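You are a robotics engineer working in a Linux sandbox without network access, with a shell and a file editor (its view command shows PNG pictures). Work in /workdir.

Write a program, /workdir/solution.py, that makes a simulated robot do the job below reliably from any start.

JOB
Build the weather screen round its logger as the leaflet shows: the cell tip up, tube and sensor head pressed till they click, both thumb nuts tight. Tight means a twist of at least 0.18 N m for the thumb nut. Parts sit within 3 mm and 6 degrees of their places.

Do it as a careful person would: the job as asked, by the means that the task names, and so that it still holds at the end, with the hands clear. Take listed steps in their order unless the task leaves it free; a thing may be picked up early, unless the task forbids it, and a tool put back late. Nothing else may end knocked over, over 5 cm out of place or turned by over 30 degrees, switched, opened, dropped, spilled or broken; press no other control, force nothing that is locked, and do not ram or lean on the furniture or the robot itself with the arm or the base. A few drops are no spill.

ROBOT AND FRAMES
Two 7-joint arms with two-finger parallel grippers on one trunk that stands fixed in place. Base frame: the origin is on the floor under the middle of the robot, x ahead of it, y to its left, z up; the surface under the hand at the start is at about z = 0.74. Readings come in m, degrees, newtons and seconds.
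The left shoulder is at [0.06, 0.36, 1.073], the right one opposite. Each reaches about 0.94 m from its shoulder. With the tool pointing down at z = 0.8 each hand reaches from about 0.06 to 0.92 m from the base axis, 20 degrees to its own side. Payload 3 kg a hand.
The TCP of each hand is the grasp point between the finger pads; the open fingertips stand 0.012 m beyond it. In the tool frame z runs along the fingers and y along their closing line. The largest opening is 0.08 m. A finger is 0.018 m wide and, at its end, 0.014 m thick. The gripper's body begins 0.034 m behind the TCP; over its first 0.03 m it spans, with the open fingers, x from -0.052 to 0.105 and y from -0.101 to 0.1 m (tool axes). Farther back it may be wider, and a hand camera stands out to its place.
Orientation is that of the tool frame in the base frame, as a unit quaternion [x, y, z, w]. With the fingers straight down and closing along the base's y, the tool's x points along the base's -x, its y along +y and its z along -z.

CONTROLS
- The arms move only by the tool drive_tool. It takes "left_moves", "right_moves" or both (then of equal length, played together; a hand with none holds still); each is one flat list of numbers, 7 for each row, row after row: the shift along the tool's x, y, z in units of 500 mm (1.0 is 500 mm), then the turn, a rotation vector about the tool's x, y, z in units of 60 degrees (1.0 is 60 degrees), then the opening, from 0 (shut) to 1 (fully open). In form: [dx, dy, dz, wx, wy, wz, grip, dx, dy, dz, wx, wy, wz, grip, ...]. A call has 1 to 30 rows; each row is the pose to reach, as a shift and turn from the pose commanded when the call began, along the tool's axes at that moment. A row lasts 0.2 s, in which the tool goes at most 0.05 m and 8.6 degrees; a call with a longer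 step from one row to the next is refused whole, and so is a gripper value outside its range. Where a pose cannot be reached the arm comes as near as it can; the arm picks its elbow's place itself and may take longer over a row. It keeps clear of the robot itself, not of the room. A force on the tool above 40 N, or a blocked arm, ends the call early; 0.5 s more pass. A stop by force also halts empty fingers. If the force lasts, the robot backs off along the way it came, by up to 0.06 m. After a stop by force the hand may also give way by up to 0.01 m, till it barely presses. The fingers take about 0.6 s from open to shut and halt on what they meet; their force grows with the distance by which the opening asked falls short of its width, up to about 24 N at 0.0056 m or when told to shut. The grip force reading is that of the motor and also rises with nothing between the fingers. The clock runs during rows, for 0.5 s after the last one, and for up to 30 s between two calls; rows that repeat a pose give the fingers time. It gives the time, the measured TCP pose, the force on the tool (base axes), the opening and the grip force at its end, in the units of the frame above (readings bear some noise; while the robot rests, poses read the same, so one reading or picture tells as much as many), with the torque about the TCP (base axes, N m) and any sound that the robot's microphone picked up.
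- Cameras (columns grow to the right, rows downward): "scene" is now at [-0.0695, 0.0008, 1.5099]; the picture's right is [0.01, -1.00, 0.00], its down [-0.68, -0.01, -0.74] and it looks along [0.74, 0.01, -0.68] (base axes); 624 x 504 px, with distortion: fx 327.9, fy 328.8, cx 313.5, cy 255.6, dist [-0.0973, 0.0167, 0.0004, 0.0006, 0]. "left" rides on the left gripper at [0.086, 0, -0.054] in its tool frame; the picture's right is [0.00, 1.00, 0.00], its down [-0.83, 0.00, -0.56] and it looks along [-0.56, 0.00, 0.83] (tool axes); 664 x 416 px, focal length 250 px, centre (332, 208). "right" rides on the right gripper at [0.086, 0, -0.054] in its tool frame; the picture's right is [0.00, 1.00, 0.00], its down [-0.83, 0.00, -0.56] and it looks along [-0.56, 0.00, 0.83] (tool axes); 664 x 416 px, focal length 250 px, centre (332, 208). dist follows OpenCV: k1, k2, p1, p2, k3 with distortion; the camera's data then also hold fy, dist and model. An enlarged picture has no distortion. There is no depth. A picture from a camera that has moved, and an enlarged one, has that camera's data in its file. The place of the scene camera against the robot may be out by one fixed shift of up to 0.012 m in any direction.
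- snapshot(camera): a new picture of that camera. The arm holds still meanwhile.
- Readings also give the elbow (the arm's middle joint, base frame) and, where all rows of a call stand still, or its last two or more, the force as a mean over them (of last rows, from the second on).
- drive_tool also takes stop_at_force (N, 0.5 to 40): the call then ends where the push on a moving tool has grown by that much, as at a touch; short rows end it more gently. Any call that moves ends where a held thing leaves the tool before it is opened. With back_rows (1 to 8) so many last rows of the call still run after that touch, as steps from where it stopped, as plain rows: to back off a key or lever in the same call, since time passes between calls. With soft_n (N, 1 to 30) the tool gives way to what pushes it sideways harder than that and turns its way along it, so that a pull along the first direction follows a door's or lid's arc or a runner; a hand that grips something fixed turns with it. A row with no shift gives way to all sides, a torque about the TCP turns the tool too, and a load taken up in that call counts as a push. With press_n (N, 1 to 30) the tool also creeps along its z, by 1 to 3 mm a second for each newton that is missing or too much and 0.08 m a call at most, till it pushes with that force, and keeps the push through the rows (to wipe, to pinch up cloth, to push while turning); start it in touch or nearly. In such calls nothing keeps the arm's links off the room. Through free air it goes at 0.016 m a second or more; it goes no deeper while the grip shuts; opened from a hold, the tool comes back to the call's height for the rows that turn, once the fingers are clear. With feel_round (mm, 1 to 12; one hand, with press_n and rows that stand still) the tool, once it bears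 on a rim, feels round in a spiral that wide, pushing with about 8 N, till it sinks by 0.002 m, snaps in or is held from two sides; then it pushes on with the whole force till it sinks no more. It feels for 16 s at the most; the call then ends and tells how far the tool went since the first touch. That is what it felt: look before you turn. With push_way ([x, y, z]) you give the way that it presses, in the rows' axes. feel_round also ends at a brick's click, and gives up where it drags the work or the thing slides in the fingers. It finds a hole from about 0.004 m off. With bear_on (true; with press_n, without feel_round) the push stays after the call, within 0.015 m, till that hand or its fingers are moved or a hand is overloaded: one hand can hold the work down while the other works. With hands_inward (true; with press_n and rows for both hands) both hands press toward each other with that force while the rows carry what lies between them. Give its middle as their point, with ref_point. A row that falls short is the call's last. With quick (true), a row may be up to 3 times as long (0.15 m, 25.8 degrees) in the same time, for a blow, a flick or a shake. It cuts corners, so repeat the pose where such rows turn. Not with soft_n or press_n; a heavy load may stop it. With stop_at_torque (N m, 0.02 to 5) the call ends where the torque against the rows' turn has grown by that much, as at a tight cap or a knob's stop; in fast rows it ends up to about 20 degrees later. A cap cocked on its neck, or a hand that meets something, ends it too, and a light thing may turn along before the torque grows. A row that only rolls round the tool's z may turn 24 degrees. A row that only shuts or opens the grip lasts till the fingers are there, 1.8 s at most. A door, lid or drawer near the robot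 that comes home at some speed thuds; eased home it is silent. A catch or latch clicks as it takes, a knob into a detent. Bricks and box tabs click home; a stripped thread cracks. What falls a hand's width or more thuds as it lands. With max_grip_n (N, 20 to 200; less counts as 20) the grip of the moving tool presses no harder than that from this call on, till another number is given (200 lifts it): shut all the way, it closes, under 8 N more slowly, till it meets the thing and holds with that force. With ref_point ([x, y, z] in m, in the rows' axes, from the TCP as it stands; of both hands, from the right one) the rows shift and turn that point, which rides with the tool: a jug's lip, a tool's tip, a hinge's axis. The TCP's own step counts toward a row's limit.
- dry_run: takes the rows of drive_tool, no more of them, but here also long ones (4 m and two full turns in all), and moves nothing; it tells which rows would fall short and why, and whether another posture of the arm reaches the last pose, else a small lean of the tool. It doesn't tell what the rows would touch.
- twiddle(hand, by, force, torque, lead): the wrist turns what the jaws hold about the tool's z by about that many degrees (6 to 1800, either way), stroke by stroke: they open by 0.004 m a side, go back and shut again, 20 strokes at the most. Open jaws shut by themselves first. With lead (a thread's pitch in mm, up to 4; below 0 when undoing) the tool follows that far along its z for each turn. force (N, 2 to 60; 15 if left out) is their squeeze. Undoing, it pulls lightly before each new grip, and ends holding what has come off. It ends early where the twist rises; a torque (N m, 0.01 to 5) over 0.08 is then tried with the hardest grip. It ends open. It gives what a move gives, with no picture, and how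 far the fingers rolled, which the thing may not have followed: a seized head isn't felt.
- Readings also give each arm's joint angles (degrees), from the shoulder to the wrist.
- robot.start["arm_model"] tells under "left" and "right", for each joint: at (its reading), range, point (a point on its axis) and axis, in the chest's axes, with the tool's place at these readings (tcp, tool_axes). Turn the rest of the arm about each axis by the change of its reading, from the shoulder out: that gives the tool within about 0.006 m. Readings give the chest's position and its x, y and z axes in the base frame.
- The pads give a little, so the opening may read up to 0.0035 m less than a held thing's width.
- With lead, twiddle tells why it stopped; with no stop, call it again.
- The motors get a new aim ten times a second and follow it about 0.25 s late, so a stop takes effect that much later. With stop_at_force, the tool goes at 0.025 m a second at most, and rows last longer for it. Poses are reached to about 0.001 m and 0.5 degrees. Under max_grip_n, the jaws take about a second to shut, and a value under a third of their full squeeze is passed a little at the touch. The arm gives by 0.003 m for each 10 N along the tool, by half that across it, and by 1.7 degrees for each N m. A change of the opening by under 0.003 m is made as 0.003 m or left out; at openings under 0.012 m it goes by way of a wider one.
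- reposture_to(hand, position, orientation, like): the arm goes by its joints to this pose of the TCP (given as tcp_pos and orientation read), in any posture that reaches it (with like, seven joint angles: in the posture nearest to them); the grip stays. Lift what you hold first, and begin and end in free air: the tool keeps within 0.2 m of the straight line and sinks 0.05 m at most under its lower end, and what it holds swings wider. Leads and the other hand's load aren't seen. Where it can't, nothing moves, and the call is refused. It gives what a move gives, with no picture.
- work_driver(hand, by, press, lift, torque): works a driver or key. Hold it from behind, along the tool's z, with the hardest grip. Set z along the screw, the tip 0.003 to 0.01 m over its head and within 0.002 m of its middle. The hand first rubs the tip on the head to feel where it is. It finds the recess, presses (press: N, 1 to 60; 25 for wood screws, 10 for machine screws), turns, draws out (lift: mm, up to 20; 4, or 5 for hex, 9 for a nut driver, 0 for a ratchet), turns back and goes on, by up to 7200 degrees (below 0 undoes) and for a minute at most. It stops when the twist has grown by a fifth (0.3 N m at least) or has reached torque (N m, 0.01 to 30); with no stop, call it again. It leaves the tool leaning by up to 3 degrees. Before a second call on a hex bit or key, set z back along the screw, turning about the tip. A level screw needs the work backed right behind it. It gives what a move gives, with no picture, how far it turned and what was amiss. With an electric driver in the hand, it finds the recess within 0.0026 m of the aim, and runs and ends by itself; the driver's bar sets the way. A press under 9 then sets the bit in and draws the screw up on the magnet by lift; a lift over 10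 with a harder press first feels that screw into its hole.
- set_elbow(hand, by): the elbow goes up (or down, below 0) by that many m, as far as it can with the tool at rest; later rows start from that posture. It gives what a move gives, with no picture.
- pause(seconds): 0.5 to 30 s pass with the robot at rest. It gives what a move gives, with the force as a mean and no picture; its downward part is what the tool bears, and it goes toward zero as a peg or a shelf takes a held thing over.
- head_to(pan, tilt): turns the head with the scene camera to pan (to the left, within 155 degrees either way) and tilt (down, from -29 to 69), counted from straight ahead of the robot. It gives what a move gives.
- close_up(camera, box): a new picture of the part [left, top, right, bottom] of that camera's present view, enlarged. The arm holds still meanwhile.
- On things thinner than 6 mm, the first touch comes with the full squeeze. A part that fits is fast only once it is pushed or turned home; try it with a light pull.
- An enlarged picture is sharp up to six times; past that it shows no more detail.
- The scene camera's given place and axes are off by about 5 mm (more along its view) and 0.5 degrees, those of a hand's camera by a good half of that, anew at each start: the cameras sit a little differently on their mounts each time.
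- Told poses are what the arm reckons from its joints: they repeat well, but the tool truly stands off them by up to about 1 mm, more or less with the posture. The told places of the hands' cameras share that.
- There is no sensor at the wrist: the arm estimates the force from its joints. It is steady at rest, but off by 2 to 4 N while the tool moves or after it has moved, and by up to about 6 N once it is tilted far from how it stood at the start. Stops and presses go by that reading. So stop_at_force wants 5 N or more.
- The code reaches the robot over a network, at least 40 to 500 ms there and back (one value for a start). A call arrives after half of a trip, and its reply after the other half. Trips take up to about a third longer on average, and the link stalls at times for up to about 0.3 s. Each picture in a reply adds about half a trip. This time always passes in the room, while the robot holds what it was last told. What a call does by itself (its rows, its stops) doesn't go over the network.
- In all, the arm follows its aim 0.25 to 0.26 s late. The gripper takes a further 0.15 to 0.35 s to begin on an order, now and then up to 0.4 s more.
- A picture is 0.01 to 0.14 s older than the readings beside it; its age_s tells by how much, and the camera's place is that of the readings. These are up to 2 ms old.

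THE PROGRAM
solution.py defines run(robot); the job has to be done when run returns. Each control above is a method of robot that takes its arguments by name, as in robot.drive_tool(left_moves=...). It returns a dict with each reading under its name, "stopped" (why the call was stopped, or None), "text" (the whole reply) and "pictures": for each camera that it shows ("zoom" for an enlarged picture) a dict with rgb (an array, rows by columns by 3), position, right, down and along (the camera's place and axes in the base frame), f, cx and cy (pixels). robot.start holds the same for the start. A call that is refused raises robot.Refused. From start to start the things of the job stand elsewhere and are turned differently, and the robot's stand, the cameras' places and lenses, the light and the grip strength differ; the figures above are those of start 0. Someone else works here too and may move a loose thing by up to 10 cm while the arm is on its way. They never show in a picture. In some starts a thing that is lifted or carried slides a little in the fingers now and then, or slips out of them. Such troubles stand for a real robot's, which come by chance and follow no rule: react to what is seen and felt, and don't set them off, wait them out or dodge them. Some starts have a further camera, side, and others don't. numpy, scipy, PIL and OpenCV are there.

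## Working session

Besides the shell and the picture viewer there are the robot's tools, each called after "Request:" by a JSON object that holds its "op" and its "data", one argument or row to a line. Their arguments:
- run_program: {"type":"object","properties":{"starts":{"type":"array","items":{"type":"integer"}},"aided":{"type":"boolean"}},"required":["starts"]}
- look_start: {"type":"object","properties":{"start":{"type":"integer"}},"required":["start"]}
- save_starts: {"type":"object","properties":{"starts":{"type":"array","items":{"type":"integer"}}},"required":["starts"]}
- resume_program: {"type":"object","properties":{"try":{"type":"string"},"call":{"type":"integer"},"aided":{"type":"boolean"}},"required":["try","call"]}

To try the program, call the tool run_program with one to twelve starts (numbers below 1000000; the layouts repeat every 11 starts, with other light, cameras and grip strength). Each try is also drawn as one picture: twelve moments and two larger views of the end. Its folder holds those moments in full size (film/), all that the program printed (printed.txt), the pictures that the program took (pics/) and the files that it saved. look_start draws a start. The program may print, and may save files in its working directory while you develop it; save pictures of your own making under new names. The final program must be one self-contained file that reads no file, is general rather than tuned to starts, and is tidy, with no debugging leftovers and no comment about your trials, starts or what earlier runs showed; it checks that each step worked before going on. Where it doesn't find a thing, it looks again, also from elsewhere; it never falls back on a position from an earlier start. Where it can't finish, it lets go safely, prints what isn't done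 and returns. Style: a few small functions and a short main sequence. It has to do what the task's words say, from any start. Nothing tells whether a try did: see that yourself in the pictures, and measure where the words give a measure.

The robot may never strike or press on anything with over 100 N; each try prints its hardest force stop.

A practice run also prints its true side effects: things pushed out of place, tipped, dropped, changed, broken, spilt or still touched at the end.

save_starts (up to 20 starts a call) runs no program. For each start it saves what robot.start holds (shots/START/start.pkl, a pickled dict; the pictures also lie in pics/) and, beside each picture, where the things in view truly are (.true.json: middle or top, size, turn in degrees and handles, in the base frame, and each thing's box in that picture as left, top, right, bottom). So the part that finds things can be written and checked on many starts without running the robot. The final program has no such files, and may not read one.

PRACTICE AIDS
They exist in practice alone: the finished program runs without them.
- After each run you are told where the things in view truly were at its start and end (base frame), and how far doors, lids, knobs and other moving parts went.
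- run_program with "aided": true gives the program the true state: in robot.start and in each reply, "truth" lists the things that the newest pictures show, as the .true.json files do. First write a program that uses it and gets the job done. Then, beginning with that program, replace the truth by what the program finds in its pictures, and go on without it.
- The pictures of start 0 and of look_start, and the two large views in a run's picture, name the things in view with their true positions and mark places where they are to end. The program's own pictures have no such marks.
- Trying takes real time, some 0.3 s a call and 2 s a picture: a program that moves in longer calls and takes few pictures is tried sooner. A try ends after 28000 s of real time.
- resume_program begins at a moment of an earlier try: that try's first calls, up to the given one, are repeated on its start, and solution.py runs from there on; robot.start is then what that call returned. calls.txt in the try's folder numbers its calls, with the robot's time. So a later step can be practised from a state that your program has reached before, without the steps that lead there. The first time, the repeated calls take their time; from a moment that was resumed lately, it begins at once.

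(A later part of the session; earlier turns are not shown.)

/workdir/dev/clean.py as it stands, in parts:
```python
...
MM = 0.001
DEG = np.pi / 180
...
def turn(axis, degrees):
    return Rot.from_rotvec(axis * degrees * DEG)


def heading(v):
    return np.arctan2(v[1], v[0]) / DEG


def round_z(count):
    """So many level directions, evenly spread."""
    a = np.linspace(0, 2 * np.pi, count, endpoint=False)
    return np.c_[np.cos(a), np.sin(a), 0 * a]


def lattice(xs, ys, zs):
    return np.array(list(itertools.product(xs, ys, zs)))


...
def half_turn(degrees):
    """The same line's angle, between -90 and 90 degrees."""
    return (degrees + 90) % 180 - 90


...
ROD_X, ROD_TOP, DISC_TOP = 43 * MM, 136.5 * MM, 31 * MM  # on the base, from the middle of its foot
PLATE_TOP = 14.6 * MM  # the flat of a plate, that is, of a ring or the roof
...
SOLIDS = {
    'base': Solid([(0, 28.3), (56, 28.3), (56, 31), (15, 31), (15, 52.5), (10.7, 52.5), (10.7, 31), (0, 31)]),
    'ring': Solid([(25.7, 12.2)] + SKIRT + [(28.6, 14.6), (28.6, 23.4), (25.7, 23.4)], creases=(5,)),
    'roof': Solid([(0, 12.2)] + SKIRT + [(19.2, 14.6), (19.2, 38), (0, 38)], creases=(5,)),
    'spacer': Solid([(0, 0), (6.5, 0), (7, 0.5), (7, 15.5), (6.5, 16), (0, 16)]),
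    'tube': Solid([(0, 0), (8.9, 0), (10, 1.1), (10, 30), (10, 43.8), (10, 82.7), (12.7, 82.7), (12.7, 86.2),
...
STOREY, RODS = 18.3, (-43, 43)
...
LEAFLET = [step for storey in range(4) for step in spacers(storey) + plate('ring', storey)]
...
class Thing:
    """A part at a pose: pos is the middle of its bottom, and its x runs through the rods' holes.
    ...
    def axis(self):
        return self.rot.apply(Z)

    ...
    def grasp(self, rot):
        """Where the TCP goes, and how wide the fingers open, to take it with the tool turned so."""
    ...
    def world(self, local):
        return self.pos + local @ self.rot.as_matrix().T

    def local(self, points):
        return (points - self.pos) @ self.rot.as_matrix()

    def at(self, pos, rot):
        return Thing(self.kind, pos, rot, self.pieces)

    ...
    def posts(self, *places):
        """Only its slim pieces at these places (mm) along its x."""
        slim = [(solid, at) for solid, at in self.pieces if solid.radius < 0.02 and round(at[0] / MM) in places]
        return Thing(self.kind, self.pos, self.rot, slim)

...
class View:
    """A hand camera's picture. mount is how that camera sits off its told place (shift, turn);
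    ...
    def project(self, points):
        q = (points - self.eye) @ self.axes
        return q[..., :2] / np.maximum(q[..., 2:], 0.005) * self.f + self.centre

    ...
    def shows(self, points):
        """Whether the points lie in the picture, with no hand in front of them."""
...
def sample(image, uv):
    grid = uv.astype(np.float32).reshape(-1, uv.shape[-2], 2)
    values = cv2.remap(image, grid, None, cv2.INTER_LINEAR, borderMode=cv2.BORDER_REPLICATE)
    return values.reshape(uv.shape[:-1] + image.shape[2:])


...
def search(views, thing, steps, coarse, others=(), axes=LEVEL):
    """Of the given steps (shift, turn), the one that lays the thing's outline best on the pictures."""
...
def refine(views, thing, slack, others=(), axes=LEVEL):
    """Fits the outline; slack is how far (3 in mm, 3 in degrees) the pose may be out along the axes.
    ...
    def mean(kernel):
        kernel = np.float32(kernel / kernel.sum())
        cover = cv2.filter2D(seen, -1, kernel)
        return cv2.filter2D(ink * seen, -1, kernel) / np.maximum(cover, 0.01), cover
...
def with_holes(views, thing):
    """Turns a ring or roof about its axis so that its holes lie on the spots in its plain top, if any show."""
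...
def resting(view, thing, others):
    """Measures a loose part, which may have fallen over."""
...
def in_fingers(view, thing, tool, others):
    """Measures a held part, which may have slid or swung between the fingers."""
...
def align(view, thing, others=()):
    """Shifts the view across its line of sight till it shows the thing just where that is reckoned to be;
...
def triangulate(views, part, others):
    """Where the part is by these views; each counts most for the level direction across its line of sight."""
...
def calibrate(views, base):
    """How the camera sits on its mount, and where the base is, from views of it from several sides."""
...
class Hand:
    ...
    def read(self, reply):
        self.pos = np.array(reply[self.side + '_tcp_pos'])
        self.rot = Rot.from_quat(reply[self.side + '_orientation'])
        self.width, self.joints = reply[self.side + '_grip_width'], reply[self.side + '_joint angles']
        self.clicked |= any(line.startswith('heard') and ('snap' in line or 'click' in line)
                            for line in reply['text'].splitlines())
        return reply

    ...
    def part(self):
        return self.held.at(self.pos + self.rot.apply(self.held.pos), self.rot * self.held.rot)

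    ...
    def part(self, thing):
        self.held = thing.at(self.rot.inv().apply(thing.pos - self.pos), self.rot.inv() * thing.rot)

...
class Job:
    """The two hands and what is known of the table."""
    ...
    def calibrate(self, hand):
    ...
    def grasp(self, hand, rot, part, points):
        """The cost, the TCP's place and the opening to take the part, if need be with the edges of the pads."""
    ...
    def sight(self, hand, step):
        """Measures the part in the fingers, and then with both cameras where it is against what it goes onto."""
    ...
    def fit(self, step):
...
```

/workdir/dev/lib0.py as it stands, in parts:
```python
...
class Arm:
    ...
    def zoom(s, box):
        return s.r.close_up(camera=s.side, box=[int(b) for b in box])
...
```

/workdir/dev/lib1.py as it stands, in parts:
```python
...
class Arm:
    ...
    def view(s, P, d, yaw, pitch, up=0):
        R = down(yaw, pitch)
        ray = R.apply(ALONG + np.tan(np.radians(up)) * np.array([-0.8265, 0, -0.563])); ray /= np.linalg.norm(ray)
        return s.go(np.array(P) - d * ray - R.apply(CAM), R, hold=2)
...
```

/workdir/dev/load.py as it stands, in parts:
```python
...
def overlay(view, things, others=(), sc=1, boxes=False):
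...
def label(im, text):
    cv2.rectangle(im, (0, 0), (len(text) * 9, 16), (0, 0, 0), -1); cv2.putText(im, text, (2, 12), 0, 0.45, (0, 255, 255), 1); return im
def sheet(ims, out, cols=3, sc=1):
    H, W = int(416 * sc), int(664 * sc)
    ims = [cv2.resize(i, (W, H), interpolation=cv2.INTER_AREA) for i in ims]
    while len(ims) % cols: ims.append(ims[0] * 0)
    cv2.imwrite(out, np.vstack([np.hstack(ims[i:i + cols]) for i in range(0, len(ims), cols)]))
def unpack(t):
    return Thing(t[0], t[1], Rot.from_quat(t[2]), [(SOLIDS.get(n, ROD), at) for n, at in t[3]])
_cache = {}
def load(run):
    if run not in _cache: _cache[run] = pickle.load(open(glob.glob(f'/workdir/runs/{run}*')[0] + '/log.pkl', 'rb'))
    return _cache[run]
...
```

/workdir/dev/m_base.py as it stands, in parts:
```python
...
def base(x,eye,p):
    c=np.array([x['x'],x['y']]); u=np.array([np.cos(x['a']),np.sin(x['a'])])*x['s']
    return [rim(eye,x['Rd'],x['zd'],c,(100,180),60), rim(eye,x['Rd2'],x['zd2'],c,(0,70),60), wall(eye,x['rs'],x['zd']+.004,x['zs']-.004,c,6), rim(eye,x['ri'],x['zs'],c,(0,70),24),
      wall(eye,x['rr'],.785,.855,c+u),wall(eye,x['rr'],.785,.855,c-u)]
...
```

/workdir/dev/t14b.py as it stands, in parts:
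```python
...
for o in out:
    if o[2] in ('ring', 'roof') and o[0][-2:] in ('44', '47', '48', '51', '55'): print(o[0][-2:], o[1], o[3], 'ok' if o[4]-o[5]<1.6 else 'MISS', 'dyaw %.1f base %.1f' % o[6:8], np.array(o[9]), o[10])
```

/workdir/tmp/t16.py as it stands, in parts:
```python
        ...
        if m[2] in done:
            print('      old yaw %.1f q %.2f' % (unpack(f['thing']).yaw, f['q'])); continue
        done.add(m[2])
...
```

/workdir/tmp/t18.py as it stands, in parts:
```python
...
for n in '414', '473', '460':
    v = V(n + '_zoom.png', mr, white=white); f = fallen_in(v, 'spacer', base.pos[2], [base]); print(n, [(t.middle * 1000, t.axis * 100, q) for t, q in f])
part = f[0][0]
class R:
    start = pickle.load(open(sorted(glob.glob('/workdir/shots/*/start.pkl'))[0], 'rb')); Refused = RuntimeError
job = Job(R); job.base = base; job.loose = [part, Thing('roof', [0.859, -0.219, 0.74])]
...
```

```bash
cd /workdir; cat > tmp/t19.py <<'EOF'
exec(open('/workdir/dev/load.py').read())
ims = []
for d in sorted(glob.glob(f'/workdir/runs/{sys.argv[1]}_*')):
    names = sorted(glob.glob(d + '/pics/*zoom.png'))
    calls = [l.split()[-1] for l in open(d + '/calls.txt')]
    print(d[-3:], len(names), 'twiddles', calls.count('twiddle'), 'surveys at', [os.path.basename(n)[:3] for n in names[15:] if json.load(open(n[:-3] + 'json'))['f'] < 540 and json.load(open(n[:-3] + 'json'))['position'][2] > 0.99 and json.load(open(n[:-3] + 'json'))['f'] > 490])
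    ims.append(label(cv2.rotate(cv2.imread(names[-3]), cv2.ROTATE_180), d[-3:]))
sheet(ims, '/workdir/tmp/a.png', 3, 0.7)
EOF
python tmp/t19.py 051 | cut -c1-200
```

```text
117 124 twiddles 10 surveys at ['256', '258', '262', '264']
118 117 twiddles 10 surveys at []
119 115 twiddles 10 surveys at []
120 117 twiddles 10 surveys at []
121 151 twiddles 10 surveys at ['276', '278', '282', '285']
122 113 twiddles 10 surveys at []
123 124 twiddles 10 surveys at ['124', '127', '131', '134']
124 113 twiddles 10 surveys at []
125 117 twiddles 10 surveys at []
126 119 twiddles 10 surveys at []
127 130 twiddles 10 surveys at ['265', '267', '271', '274']
128 194 twiddles 0 surveys at ['412', '414', '418', '420', '447', '450', '454', '457', '460', '463', '467', '470', '473', '476', '480', '484', '487', '491', '499', '501', '505', '507', '512', '515', '
```

View /workdir/tmp/a.png

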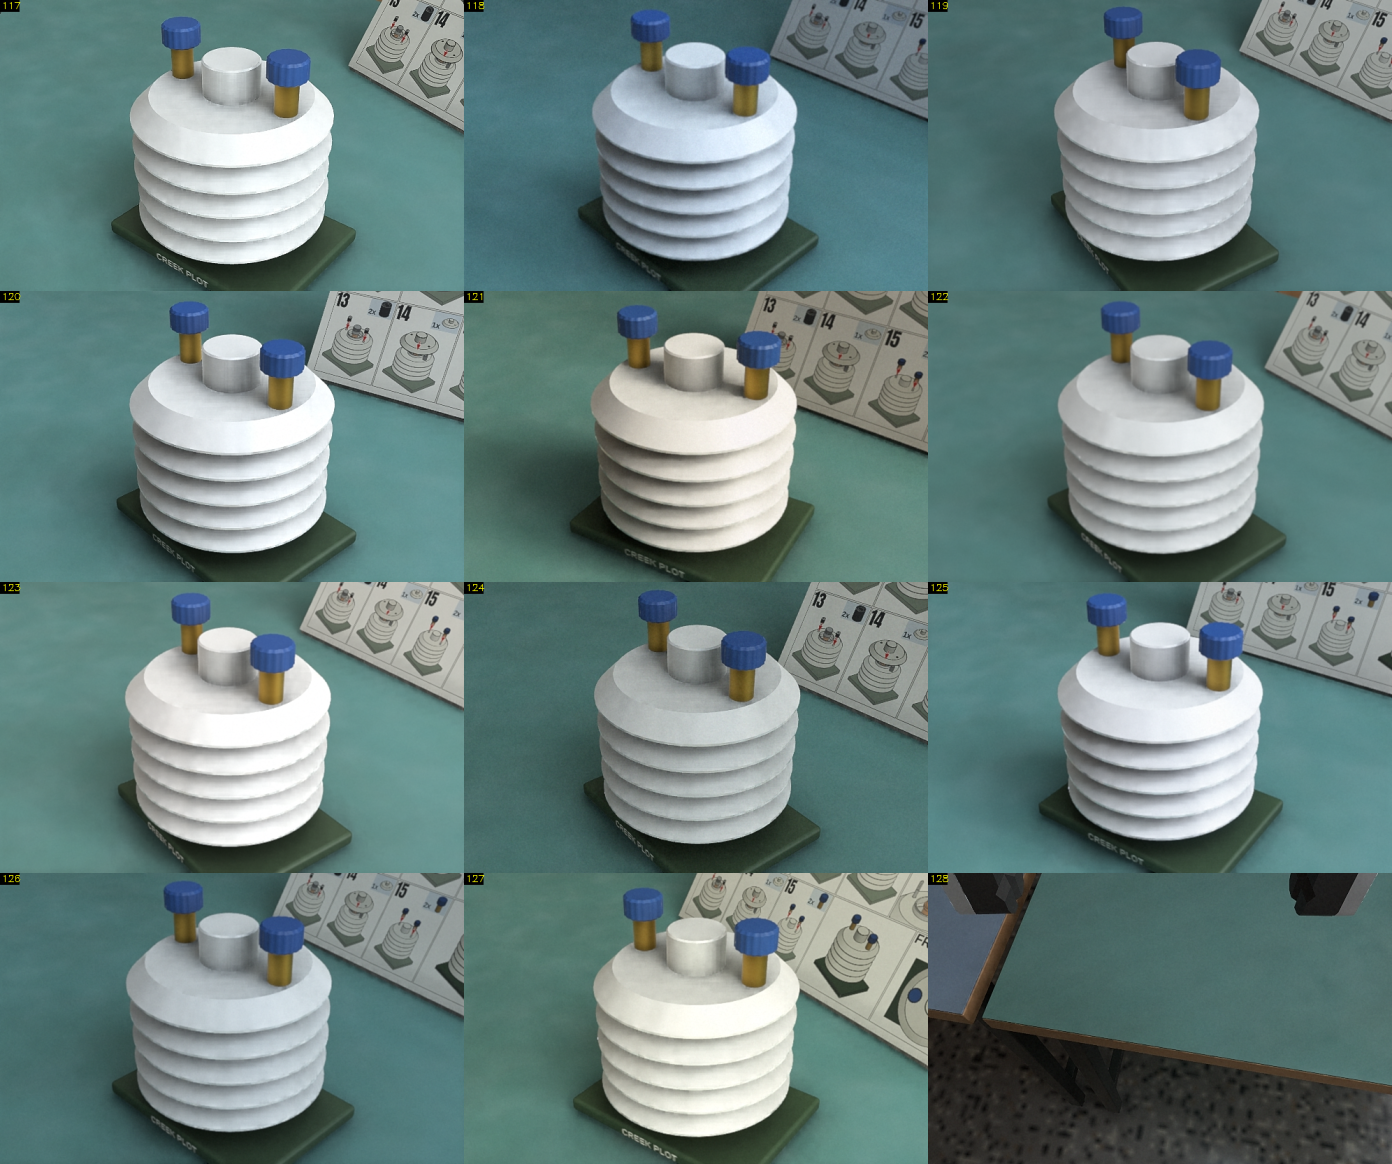

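```bash
cd /workdir; cat > tmp/t20.py <<'EOF'
exec(open('/workdir/dev/load.py').read())
ims = []
for s, first in (117, '256'), (121, '276'), (123, '124'), (127, '265'):
    names = sorted(glob.glob(f'/workdir/runs/051_start{s}/pics/*zoom.png')); i = [os.path.basename(n)[:3] for n in names].index(first)
    for k in -4, -3, -1, 2, 3:
        ims.append(label(cv2.rotate(cv2.imread(names[i + k]), cv2.ROTATE_180), f'{s} {os.path.basename(names[i + k])[:3]}'))
sheet(ims, '/workdir/tmp/a.png', 5, 0.48)
EOF
python tmp/t20.py; ls runs/051_start121/pics/*zoom.png | sed 's/.*\///; s/_zoom.png//' | tr '\n' ' '
```

```text
004 006 009 012 017 021 024 027 032 035 039 044 047 050 052 059 069 070 077 078 086 091 101 102 109 115 124 125 132 133 141 147 156 157 164 168 177 178 180 181 188 189 195 204 205 211 212 214 215 227 228 233 234 240 241 251 252 273 274 276 278 282 285 287 288 292 301 302 308 309 316 321 329 330 337 341 349 351 357 362 371 372 378 379 381 382 388 394 402 403 409 414 423 424 430 435 444 445 452 458 469 470 479 483 492 493 499 503 511 512 521 524 532 533 539 543 551 552 558 563 571 572 579 580 587 591 599 600 606 610 618 619 625 629 630 634 637 641 644 650 651 652 655 656 659 663 666 670 675 676 677 
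```

View /workdir/tmp/a.png

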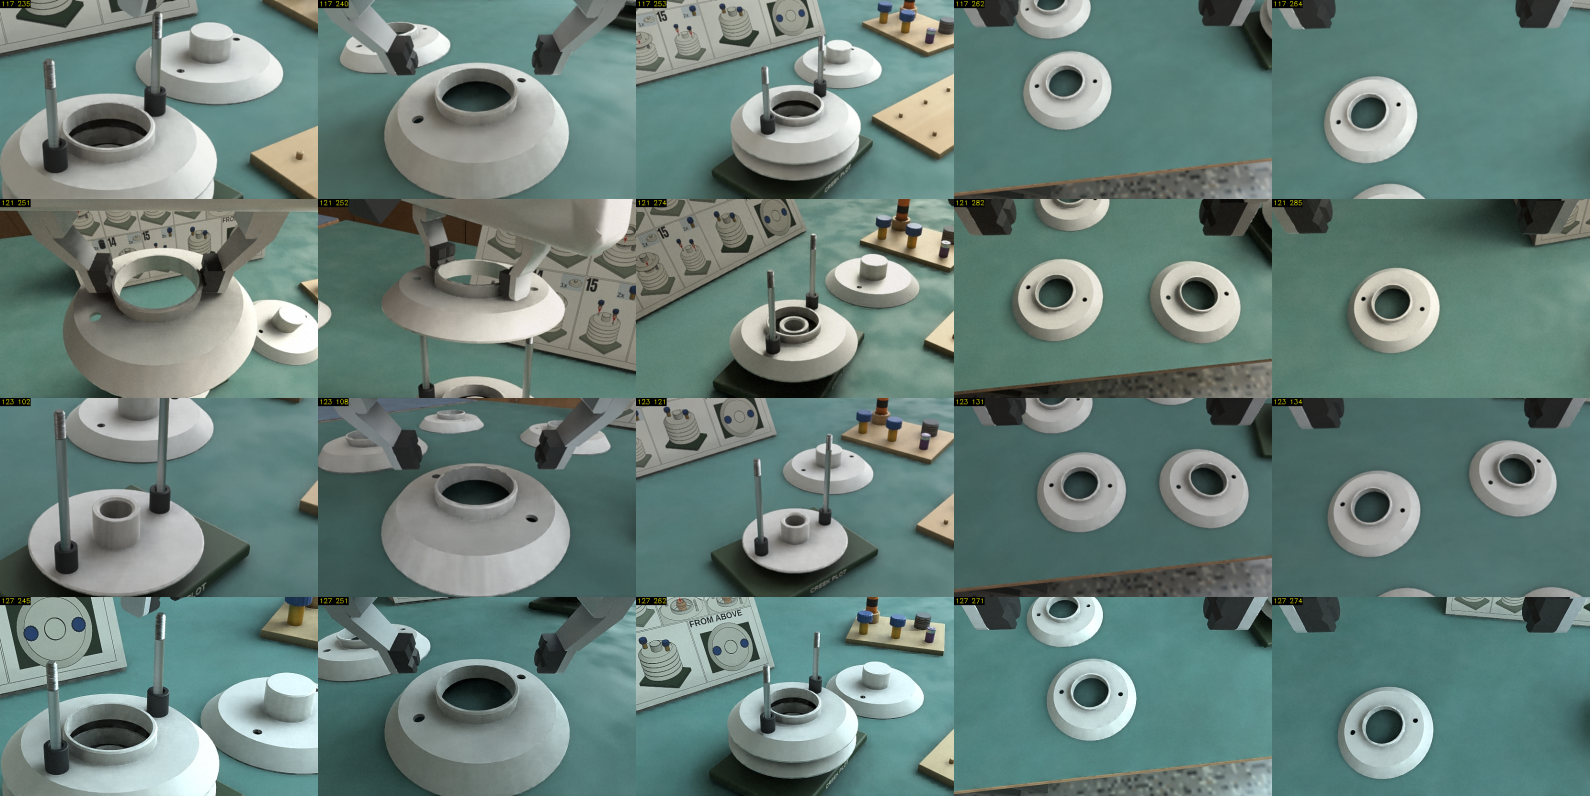

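```bash
cd /workdir; cat > tmp/rp.py <<'EOF'
exec(open('/workdir/dev/load.py').read())
class Replay:
    def __init__(s, run, pos, yaw):
        s.d = f'/workdir/runs/{run}/pics/'; s.names = sorted(f[:3] for f in os.listdir(s.d) if f.endswith('zoom.png'))
        class R: start = pickle.load(open(sorted(glob.glob('/workdir/shots/*/start.pkl'))[0], 'rb')); Refused = RuntimeError
        s.job = Job(R); base = Thing('base', pos, turn(Z, yaw))
        for h, ns in zip(s.job.hands, (s.names[1:6], s.names[8:13])):
            h.mount, base = calibrate([View(s.pic(n)) for n in ns], base); print(h.side, h.mount * 1000, base.pos * 1000, round(base.yaw, 1))
        s.job.base = base
    def pic(s, n):
        pic = json.load(open(s.d + n + '_zoom.json')); pic['position'] = np.array(pic['position']); pic['rgb'] = cv2.imread(s.d + n + '_zoom.png')[..., ::-1]; return pic
    def put(s, hand, n, width):
        pic = s.pic(n); hand.rot = View(pic).told * hand.gaze.inv(); hand.pos = pic['position'] - hand.rot.apply(hand.eye); hand.width = width
        hand.picture = lambda *a: pic
EOF
cat > tmp/t21.py <<'EOF'
exec(open('/workdir/tmp/rp.py').read())
r = Replay('051_start121', [0.764, -0.023, 0.738], -74); job = r.job; right, left = job.hands
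for s in LEAFLET[:5]: job.base.pieces.append((SOLIDS[s.kind], np.array([s.x, 0, s.home]) * MM))
r.put(left, '195', 0.076); part, q = resting(job.look(left, 0, 0), Thing('ring', [0.648, 0.175, 0.74]), []); print(part.pos * 1000, part.yaw, q)
left.pos = part.grasp(left.rot)[0]; left.part = part; ims = []
look = job.look; V = []
job.look = lambda *a: V.append(look(*a)) or V[-1]
for a in 204, 211, 214, 227, 233, 240, 251:
    r.put(left, str(a), 0.0554); r.put(right, str(a + 1), 0.08); before = left.part
    job.sight(left, LEAFLET[5]); p = left.part
    print(a, 'tcp', left.pos * 1000, 'yaw %.1f' % heading(-left.rot.apply(X)), 'shift', (p.pos - before.pos) * 1000, 'in base', job.base.local(p.pos) * 1000, 'tilt', p.axis[:2] / DEG, 'yaw %.1f -> %.1f' % (before.yaw, p.yaw), ['%.1f' % with_holes([v], p).yaw for v in V[-2:]], 'base %.1f' % job.base.yaw)
    if a in (204, 214, 251): ims += [label(overlay(v, [p, job.base]), str(a)) for v in V[-2:]]
sheet(ims, '/workdir/tmp/a.png', 2, 1)
EOF
python tmp/t21.py
```

```text
right [-0.3  1.4  0.6 -0.7 -2.  -1.1] [763.9 -23.5 739.9] -74.3
left [-3.4  2.4 -4.  -5.8 -3.6  1.1] [764.1 -23.  739.5] -74.5
[647.1 175.9 740. ] -85.25625147621261 0.7767295597484277
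204 tcp [763.7 -22.  917.3] yaw -19.4 shift [ 0.9 -1.5 -0.2] in base [  0.5   0.4 149.6] tilt [-0.3 -0. ] yaw -72.7 -> -72.7 ['-72.7', '-72.7'] base -73.1
211 tcp [763.9 -21.  917.5] yaw -18.0 shift [ 0.7 -0.8 -0.7] in base [  0.8   1.1 149.1] tilt [-3.6  2.3] yaw -71.4 -> -81.2 ['-81.2', '-74.7'] base -72.9
214 tcp [764.3 -21.7 916.9] yaw -10.2 shift [ 0.9  1.1 -0.2] in base [ -0.9   1.4 148.3] tilt [-0.2 -0.3] yaw -73.0 -> -73.0 ['-73.0', '-73.0'] base -73.0
227 tcp [763.1 -22.8 916.9] yaw -9.8 shift [ 8.9 -1.3 -2.2] in base [  3.9   7.8 146. ] tilt [-11.5   4.2] yaw -72.7 -> -73.7 ['-73.7', '-73.7'] base -71.9
233 tcp [759.4 -22.9 920.4] yaw -8.7 shift [-0.7 -0.8  2.6] in base [ -0.8  -2.  150.8] tilt [-0.3  0. ] yaw -71.8 -> -71.8 ['-71.8', '-71.8'] base -71.3
240 tcp [759.8 -21.8 918.1] yaw -7.7 shift [ 0.2 -0.  -0.3] in base [ -1.7  -1.1 148.2] tilt [-0.1 -0. ] yaw -70.8 -> -70.8 ['-70.8', '-70.8'] base -71.1
251 tcp [760.4 -22.5 917.5] yaw -7.9 shift [-0.7  0.3  0. ] in base [ -1.3  -1.2 147.6] tilt [ 1.6 -0.9] yaw -71.0 -> -70.9 ['-70.9', '-70.9'] base -71.3
```

View /workdir/tmp/a.png

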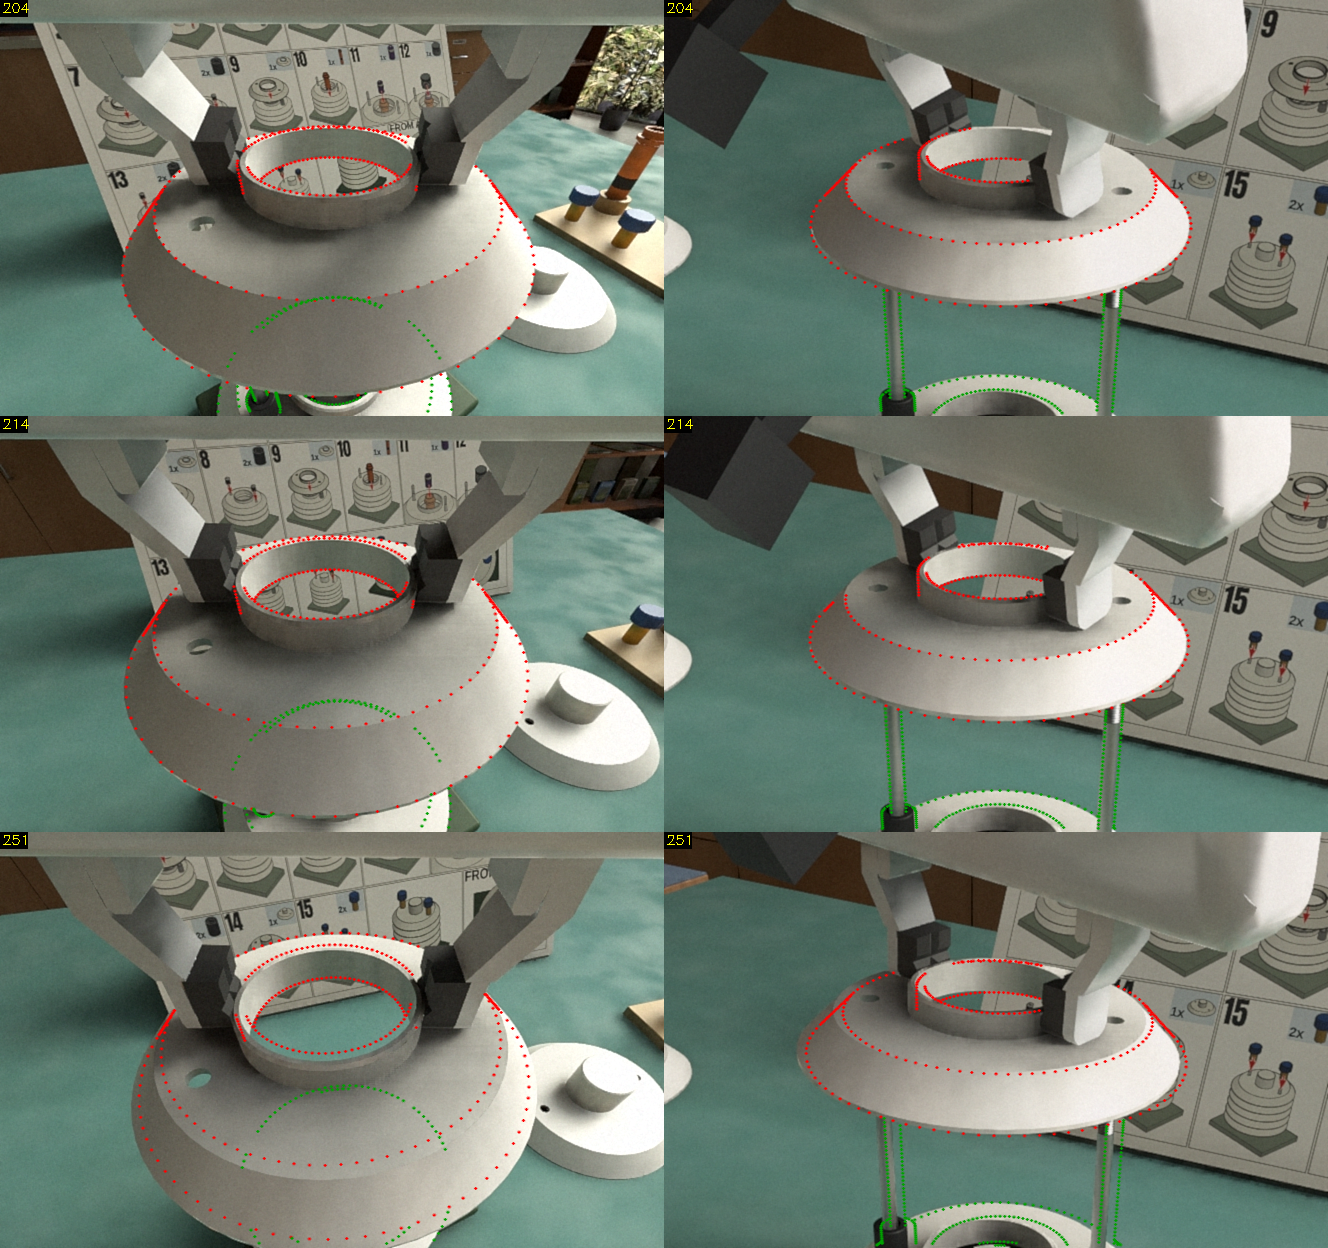

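```bash
cd /workdir; cat > tmp/pl.py <<'EOF'
exec(open('/workdir/dev/load.py').read())
import re
def mk(e):
    pic = dict(e['picture']); pic['rgb'] = cv2.imdecode(pic['rgb'], 1)
    return View(pic, e['mount'], e['hands'], e['white'])
if not os.path.exists('/workdir/tmp/pl.pkl'):
    out = []
    for d in sorted(glob.glob('/workdir/runs/04[349]_*') + glob.glob('/workdir/runs/050_*')):
        run = os.path.basename(d); L = load(run); T = open(d + '/log.txt').read()
        yaw = np.mean([float(x) for x in re.findall(r'calibrated .* yaw (\S+)', T)])
        for block in T.split('STEP')[1:]:
            m = re.search(r'fit(\d+) v\[(\d+), (\d+)\] anchor', block)
            if not m: continue
            f = L['fits'][int(re.search(r'fit(\d+) v\[\d+\] in_fingers', block)[1])]
            low = re.findall(r'lower (\S+) -> (\S+)', block[m.start():])
            if not low: continue
            out.append(dict(run=run[9:], step=int(block.split()[0]), es=[L['views'][int(m[k])] for k in (2, 3)], base=f['others'][0], part=f['start'], yaw=yaw,
                            used=unpack(L['fits'][int(m[1])]['thing']).yaw, miss=float(low[0][0]) - float(low[0][1]) > 2.5))
        _cache.clear()
    pickle.dump(out, open('/workdir/tmp/pl.pkl', 'wb'))
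DATA = pickle.load(open('/workdir/tmp/pl.pkl', 'rb'))
def setup(s, dyaw=0):
    base = unpack(s['base']); base.rot = turn(Z, s['yaw'] + dyaw); views = [mk(e) for e in s['es']]
    tool = s['es'][0]['hands'][s['es'][0]['side'] == 'left'][1]
    part, q = in_fingers(views[0], unpack(s['part']), tool, [base]); return views, base, part, q
EOF
cat > tmp/pl1.py <<'EOF'
exec(open('/workdir/tmp/pl.py').read())
np.set_printoptions(precision=2)
for name, sel in ('ring', lambda s: s['step'] < 17), ('roof', lambda s: s['step'] == 17):
    for miss in 0, 1:
        a = np.array([s['used'] - s['yaw'] for s in DATA if sel(s) and s['miss'] == miss]); print(name, 'miss' if miss else 'ok', len(a), a.mean().round(2), a.std().round(2), np.sort(a) if miss else '')
rows = []
for s in DATA:
    row = []
    for dy in 0, 2.5, -2.5:
        views, base, part, q = setup(s, dy); posts = base.posts(*RODS)
        for v in views: align(v, base, [part]); align(v, posts, [base, part])
        flat = turn(Z, heading(base.pos - views[1].eye))
        row += [refine(views, posts, [1, 1, 0.2, 0, 0, 1], [base, part])[0].yaw - s['yaw'],
                refine(views[1:], posts, [10, 3, 10, 0, 0, 1], [base, part], flat)[0].yaw - s['yaw'],
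                refine(views[1:], base, [10, 3, 10, 0, 0, 1], [part], flat)[0].yaw - s['yaw']]
    rows.append(row)
rows = np.array(rows); st = np.array([s['step'] for s in DATA])
for k in 2, 5, 8, 11, 17: print(k, rows[st == k].mean(0), rows[st == k].std(0))
EOF
time python tmp/pl1.py
```

```text
ring ok 106 0.06 0.29 
ring miss 6 0.52 0.32 [-0.18  0.5   0.59  0.71  0.72  0.78]
roof ok 22 0.09 0.39 
roof miss 6 0.21 0.34 [-0.19 -0.01  0.08  0.14  0.33  0.89]
2 [ 0.06  0.5   0.33  1.25  2.5   2.49 -2.26 -2.17 -2.02] [0.38 0.49 0.46 1.   0.58 0.57 0.36 0.31 0.35]
5 [ 0.19  0.87  0.19  0.89  2.61  1.87 -1.77 -1.78 -2.37] [0.33 0.47 0.41 1.11 0.53 0.71 0.95 0.41 0.51]
8 [ 0.04  0.16 -0.03  2.06  2.33  1.63 -1.92 -1.77 -1.5 ] [0.16 0.24 0.27 1.01 1.02 0.89 1.17 0.89 0.68]
11 [ 0.03  0.17  0.01  2.24  2.13  0.56 -2.25 -2.02 -0.38] [0.26 0.23 0.43 1.06 1.24 0.74 1.13 1.23 0.56]
17 [ 0.07 -0.4  -0.09  2.03  1.85  0.33 -2.37 -2.96 -0.77] [0.34 0.44 0.43 0.97 1.11 0.34 1.07 0.73 0.95]
real	5m33.582s
user	5m28.191s
sys	0m7.476s
```

```bash
cd /workdir; cat > tmp/pl2.py <<'EOF'
exec(open('/workdir/tmp/pl.py').read())
out = []
for s in DATA:
    views, base, part, q = setup(s); posts = base.posts(*RODS); offset = part.pos - views[0].eye
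    for v in views: align(v, base, [part]); align(v, posts, [base, part])
    p = triangulate(views, part.at(views[0].eye + offset, part.rot), [base])
    out.append(dict(eyes=[v.eye for v in views], part=(p.kind, p.pos, part.rot.as_quat(), [(p.kind, 0 * Z)]), q=q, slid=np.linalg.norm(part.pos - s['part'][1])))
pickle.dump(out, open('/workdir/tmp/pl2.pkl', 'wb'))
EOF
cat > tmp/pl3.py <<'EOF'
exec(open('/workdir/tmp/pl.py').read())
P2 = pickle.load(open('/workdir/tmp/pl2.pkl', 'rb'))
def cases():
    for s, t in zip(DATA, P2):
        views = [mk(e) for e in s['es']]
        for v, e in zip(views, t['eyes']): v.eye = e
        yield s, t, views, unpack(t['part'])
def scores(view, thing, radii=(2.4, 4.4)):
    rims = round_z(16) * np.array(radii)[:, None, None] * MM
    points = thing.world(round_z(720)[:, None, None] * ROD_X + PLATE_TOP * Z + rims)
    inner, outer = sample(view.log, view.project(points)).transpose(1, 0, 2, 3)
    plain = np.median(outer, 1, keepdims=True)
    spot, clutter = (np.tanh(np.linalg.norm(c - plain, axis=-1) / 0.2).mean(1) for c in (inner, outer))
    return (np.maximum(spot - 1.5 * clutter, 0) * view.shows(points).all((1, 2))).reshape(2, -1).sum(0)
def peak(score):
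    near = score.argmax() + np.arange(-6, 7)
    return half_turn(np.average(near / 2, weights=np.maximum(score[near % 360] - score.max() / 2, 1e-9))), score.max()
if __name__ == '__main__':
    rows = []
    for s, t, views, part in cases():
        a, b = (scores(v, part) for v in views); rows.append([*peak(a), *peak(b), *peak(a + b), t['slid'] * 1000])
        if s['miss'] or abs(rows[-1][4]) > 1.2 and rows[-1][5] > 0.15: print(s['run'], s['step'], 'X' if s['miss'] else ' ', np.round(rows[-1], 2).tolist())
    r = np.array(rows); np.set_printoptions(precision=2)
    for k in 0, 2, 4:
        ok = r[:, k + 1] > 0.15; print('share', ok.mean().round(2), 'pct', np.percentile(r[ok, k], [0, 5, 25, 50, 75, 95, 100]))
    ok = (r[:, 1] > 0.15) & (r[:, 3] > 0.15) & (abs(r[:, 0]) < 9) & (abs(r[:, 2]) < 9); print(ok.sum(), np.cov(r[ok][:, [0, 2]].T))
EOF
python tmp/pl2.py; python tmp/pl3.py
```

```text
79 17 X [1.17, 0.66, 0.04, 0.44, 0.7, 1.01, 0.71]
80 8   [1.0, 0.55, 2.3, 0.47, 1.72, 0.86, 0.36]
81 2   [0.0, 0.0, -3.61, 0.46, -3.61, 0.46, 0.49]
81 5   [0.0, 0.0, -2.22, 0.58, -2.22, 0.58, 0.17]
82 17 X [-0.87, 0.53, -0.29, 0.27, -0.67, 0.8, 1.0]
83 2   [0.0, 0.09, -2.99, 0.26, -2.99, 0.26, 0.69]
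83 8   [0.72, 0.08, -1.49, 0.57, -1.49, 0.57, 0.24]
84 2   [-1.45, 0.25, -3.02, 1.04, -2.8, 1.06, 3.63]
85 11   [-2.64, 0.37, -0.55, 0.65, -1.22, 0.86, 0.58]
86 17 X [-1.92, 0.33, -68.86, 0.0, -1.92, 0.33, 0.54]
87 8   [0.92, 0.61, 1.72, 0.51, 1.3, 1.12, 0.59]
88 5   [-3.85, 0.17, -5.45, 0.71, -5.17, 0.71, 1.55]
88 8   [-1.5, 0.12, -3.23, 0.53, -3.08, 0.53, 1.62]
88 17   [1.95, 0.61, 2.6, 0.35, 2.29, 0.94, 1.04]
89 5   [0.0, 0.0, -1.83, 0.33, -1.83, 0.33, 0.21]
91 8   [2.02, 0.46, 2.73, 0.3, 2.37, 0.7, 0.47]
91 17   [1.32, 0.58, 0.28, 0.76, 1.24, 1.34, 0.34]
92 5   [0.0, 0.0, -2.91, 0.69, -2.91, 0.69, 0.91]
92 17   [1.33, 0.42, 2.5, 0.05, 1.42, 0.42, 0.41]
98 2   [-2.57, 0.27, 1.59, 0.52, 1.59, 0.52, 0.85]
98 5   [47.95, 0.03, 1.87, 0.63, 1.87, 0.63, 0.87]
105 2 X [0.5, 0.06, -1.01, 0.7, -0.94, 0.7, 0.64]
105 11 X [53.0, 0.05, -0.6, 0.68, -0.6, 0.68, 0.6]
106 11   [-4.91, 0.12, -3.21, 0.54, -3.49, 0.54, 0.48]
107 2   [67.5, 0.02, -1.65, 0.73, -1.65, 0.73, 0.79]
107 5 X [56.5, 0.01, 0.91, 0.65, 0.91, 0.65, 0.42]
109 5 X [53.0, 0.01, 1.09, 0.65, 1.09, 0.65, 0.25]
109 8   [1.46, 0.5, -0.78, 0.1, 1.46, 0.5, 0.85]
110 5   [0.5, 0.14, -1.29, 0.57, -1.29, 0.57, 0.26]
110 17 X [-0.12, 0.52, -0.47, 0.62, -0.28, 1.14, 0.66]
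111 2   [57.5, 0.02, 1.96, 0.62, 1.96, 0.62, 0.32]
111 5   [58.0, 0.02, 1.98, 0.67, 1.98, 0.67, 1.74]
111 8   [-11.5, 0.03, 1.29, 0.62, 1.29, 0.62, 0.73]
111 17 X [0.77, 0.16, -0.34, 0.05, 0.46, 0.17, 0.82]
113 5   [-1.06, 0.09, 1.46, 0.54, 1.46, 0.54, 0.86]
114 5   [47.5, 0.02, 1.39, 0.69, 1.39, 0.69, 0.58]
114 11   [1.31, 0.63, 1.25, 0.31, 1.25, 0.94, 0.37]
115 5 X [76.5, 0.03, 0.92, 0.49, 0.92, 0.49, 1.02]
116 2   [-1.99, 0.22, -1.16, 0.54, -1.85, 0.75, 0.6]
116 11 X [-1.62, 0.13, 0.08, 0.75, -0.2, 0.77, 0.4]
116 17 X [0.0, 0.0, 0.17, 0.03, 0.17, 0.03, 0.99]
share 0.66 pct [-3.85 -1.88 -0.76  0.11  0.77  1.39  2.02]
share 0.92 pct [-5.45 -2.63 -0.6   0.04  0.8   1.81  3.14]
share 0.99 pct [-5.17 -2.3  -0.65  0.04  0.6   1.48  2.37]
84 [[1.21 0.44]
 [0.44 1.34]]
```

```bash
cd /workdir; cat > tmp/hol.py <<'EOF'
def scores2(view, thing, radii=(2.4, 4.4), lifts=np.arange(-2, 2.1, 0.5), sig=3):
    rims = round_z(16) * np.array(radii)[:, None, None] * MM; out = []
    for dz in lifts:
        points = thing.world(round_z(720)[:, None, None] * ROD_X + (PLATE_TOP + dz * MM) * Z + rims)
        inner, outer = sample(view.log, view.project(points)).transpose(1, 0, 2, 3)
        plain = np.median(outer, 1, keepdims=True)
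        spot, clutter = (np.tanh(np.linalg.norm(c - plain, axis=-1) / 0.2).mean(1) for c in (inner, outer))
        out.append(np.exp(-(dz / sig) ** 2) * (np.maximum(spot - 1.5 * clutter, 0) * view.shows(points).all((1, 2))).reshape(2, -1).sum(0))
    out = np.array(out); return out.max(0), lifts[out.max(1).argmax()]
def peak(score):
    near = score.argmax() + np.arange(-6, 7)
    return half_turn(np.average(near / 2, weights=np.maximum(score[near % 360] - score.max() / 2, 1e-9))), score.max()
EOF
cat > tmp/t22.py <<'EOF'
exec(open('/workdir/tmp/rp.py').read()); exec(open('/workdir/tmp/hol.py').read())
r = Replay('051_start121', [0.764, -0.023, 0.738], -74); job = r.job; right, left = job.hands
for s in LEAFLET[:5]: job.base.pieces.append((SOLIDS[s.kind], np.array([s.x, 0, s.home]) * MM))
r.put(left, '195', 0.076); part, q = resting(job.look(left, 0, 0), Thing('ring', [0.648, 0.175, 0.74]), [])
left.pos = part.grasp(left.rot)[0]; left.part = part; ims = []
look = job.look; V = []; Q = []
job.look = lambda *a: V.append(look(*a)) or V[-1]
_r = refine
def refine(*a):
    t, q = _r(*a); Q.append('%s %.2f' % (t.kind[0], q)); return t, q
for a in 204, 211, 214, 227, 233, 240, 251:
    r.put(left, str(a), 0.0554); r.put(right, str(a + 1), 0.08); before = left.part; Q.clear()
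    job.sight(left, LEAFLET[5]); p = left.part
    print(a, Q, p.axis[:2] / DEG)
    for v in V[-2:]:
        s0, _ = scores2(v, p, lifts=[0]); s, dz = scores2(v, p)
        print('    ', np.round([p.yaw + peak(s0)[0], s0.max(), p.yaw + peak(s)[0], s.max(), dz], 2).tolist(), v.shows(p.world(lattice([-ROD_X, ROD_X], [0], [PLATE_TOP])[:, None] + round_z(16) * 4.4 * MM)).all(1), end='')
    print()
    if a in (204, 211, 233): ims += [label(overlay(v, [p, job.base], boxes=True), str(a)) for v in V[-2:]]
sheet(ims, '/workdir/tmp/a.png', 2, 1)
EOF
python tmp/t22.py
```

```text
right [-0.3  1.4  0.6 -0.7 -2.  -1.1] [763.9 -23.5 739.9] -74.3
left [-3.4  2.4 -4.  -5.8 -3.6  1.1] [764.1 -23.  739.5] -74.5
204 ['r 0.73', 'r 0.73', 'r 0.72', 'r 0.72', 'b 0.34', 'b 0.60', 'b 0.76', 'b 0.64', 'b 0.77', 'r 0.72', 'r 0.73'] [-0.3 -0. ]
     [-13.49, 0.06, -23.04, 0.08, 1.0] [ True False]     [-72.68, 0.0, -23.0, 0.02, -2.0] [ True False]
211 ['r 0.54', 'r 0.67', 'r 0.67', 'r 0.66', 'b 0.31', 'b 0.62', 'b 0.75', 'b 0.69', 'b 0.70', 'r 0.65', 'r 0.70'] [-3.6  2.3]
     [-81.24, 0.09, -83.02, 0.09, -1.0] [ True False]     [-74.73, 0.26, -72.91, 0.3, -1.0] [ True  True]
214 ['r 0.66', 'r 0.66', 'r 0.66', 'r 0.66', 'b 0.20', 'b 0.70', 'b 0.00', 'b 0.81', 'b 0.81', 'r 0.65', 'r 0.78'] [-0.2 -0.3]
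     [-73.01, 0.0, -9.51, 0.02, -2.0] [ True False]     [-65.51, 0.03, -67.01, 0.12, -0.5] [ True False]
227 ['r 0.21', 'r 0.72', 'r 0.28', 'r 0.70', 'b 0.22', 'b 0.61', 'b 0.40', 'b 0.64', 'b 0.63', 'r 0.70', 'r 0.67'] [-11.5   4.2]
     [-73.69, 0.0, -32.54, 0.01, 1.0] [ True False]     [-73.69, 0.0, -140.69, 0.04, -1.5] [ True False]
233 ['r 0.37', 'r 0.74', 'r 0.41', 'r 0.73', 'b 0.09', 'b 0.59', 'b 0.00', 'b 0.68', 'b 0.70', 'r 0.73', 'r 0.65'] [-0.3  0. ]
     [-71.82, 0.0, -25.82, 0.01, 1.0] [ True False]     [-71.82, 0.0, -71.82, 0.0, -2.0] [ True False]
240 ['r 0.70', 'r 0.71', 'r 0.72', 'r 0.73', 'b 0.10', 'b 0.59', 'b 0.00', 'b 0.69', 'b 0.71', 'r 0.72', 'r 0.70'] [-0.1 -0. ]
     [-70.8, 0.0, -18.88, 0.03, 1.5] [ True False]     [-77.3, 0.03, -77.3, 0.03, 0.0] [ True False]
251 ['r 0.66', 'r 0.72', 'r 0.74', 'r 0.74', 'b 0.14', 'b 0.62', 'b 0.00', 'b 0.77', 'b 0.74', 'r 0.74', 'r 0.70'] [ 1.6 -0.9]
     [-70.94, 0.0, -36.44, 0.01, 2.0] [ True False]     [-70.94, 0.0, -70.94, 0.0, -2.0] [ True False]
```

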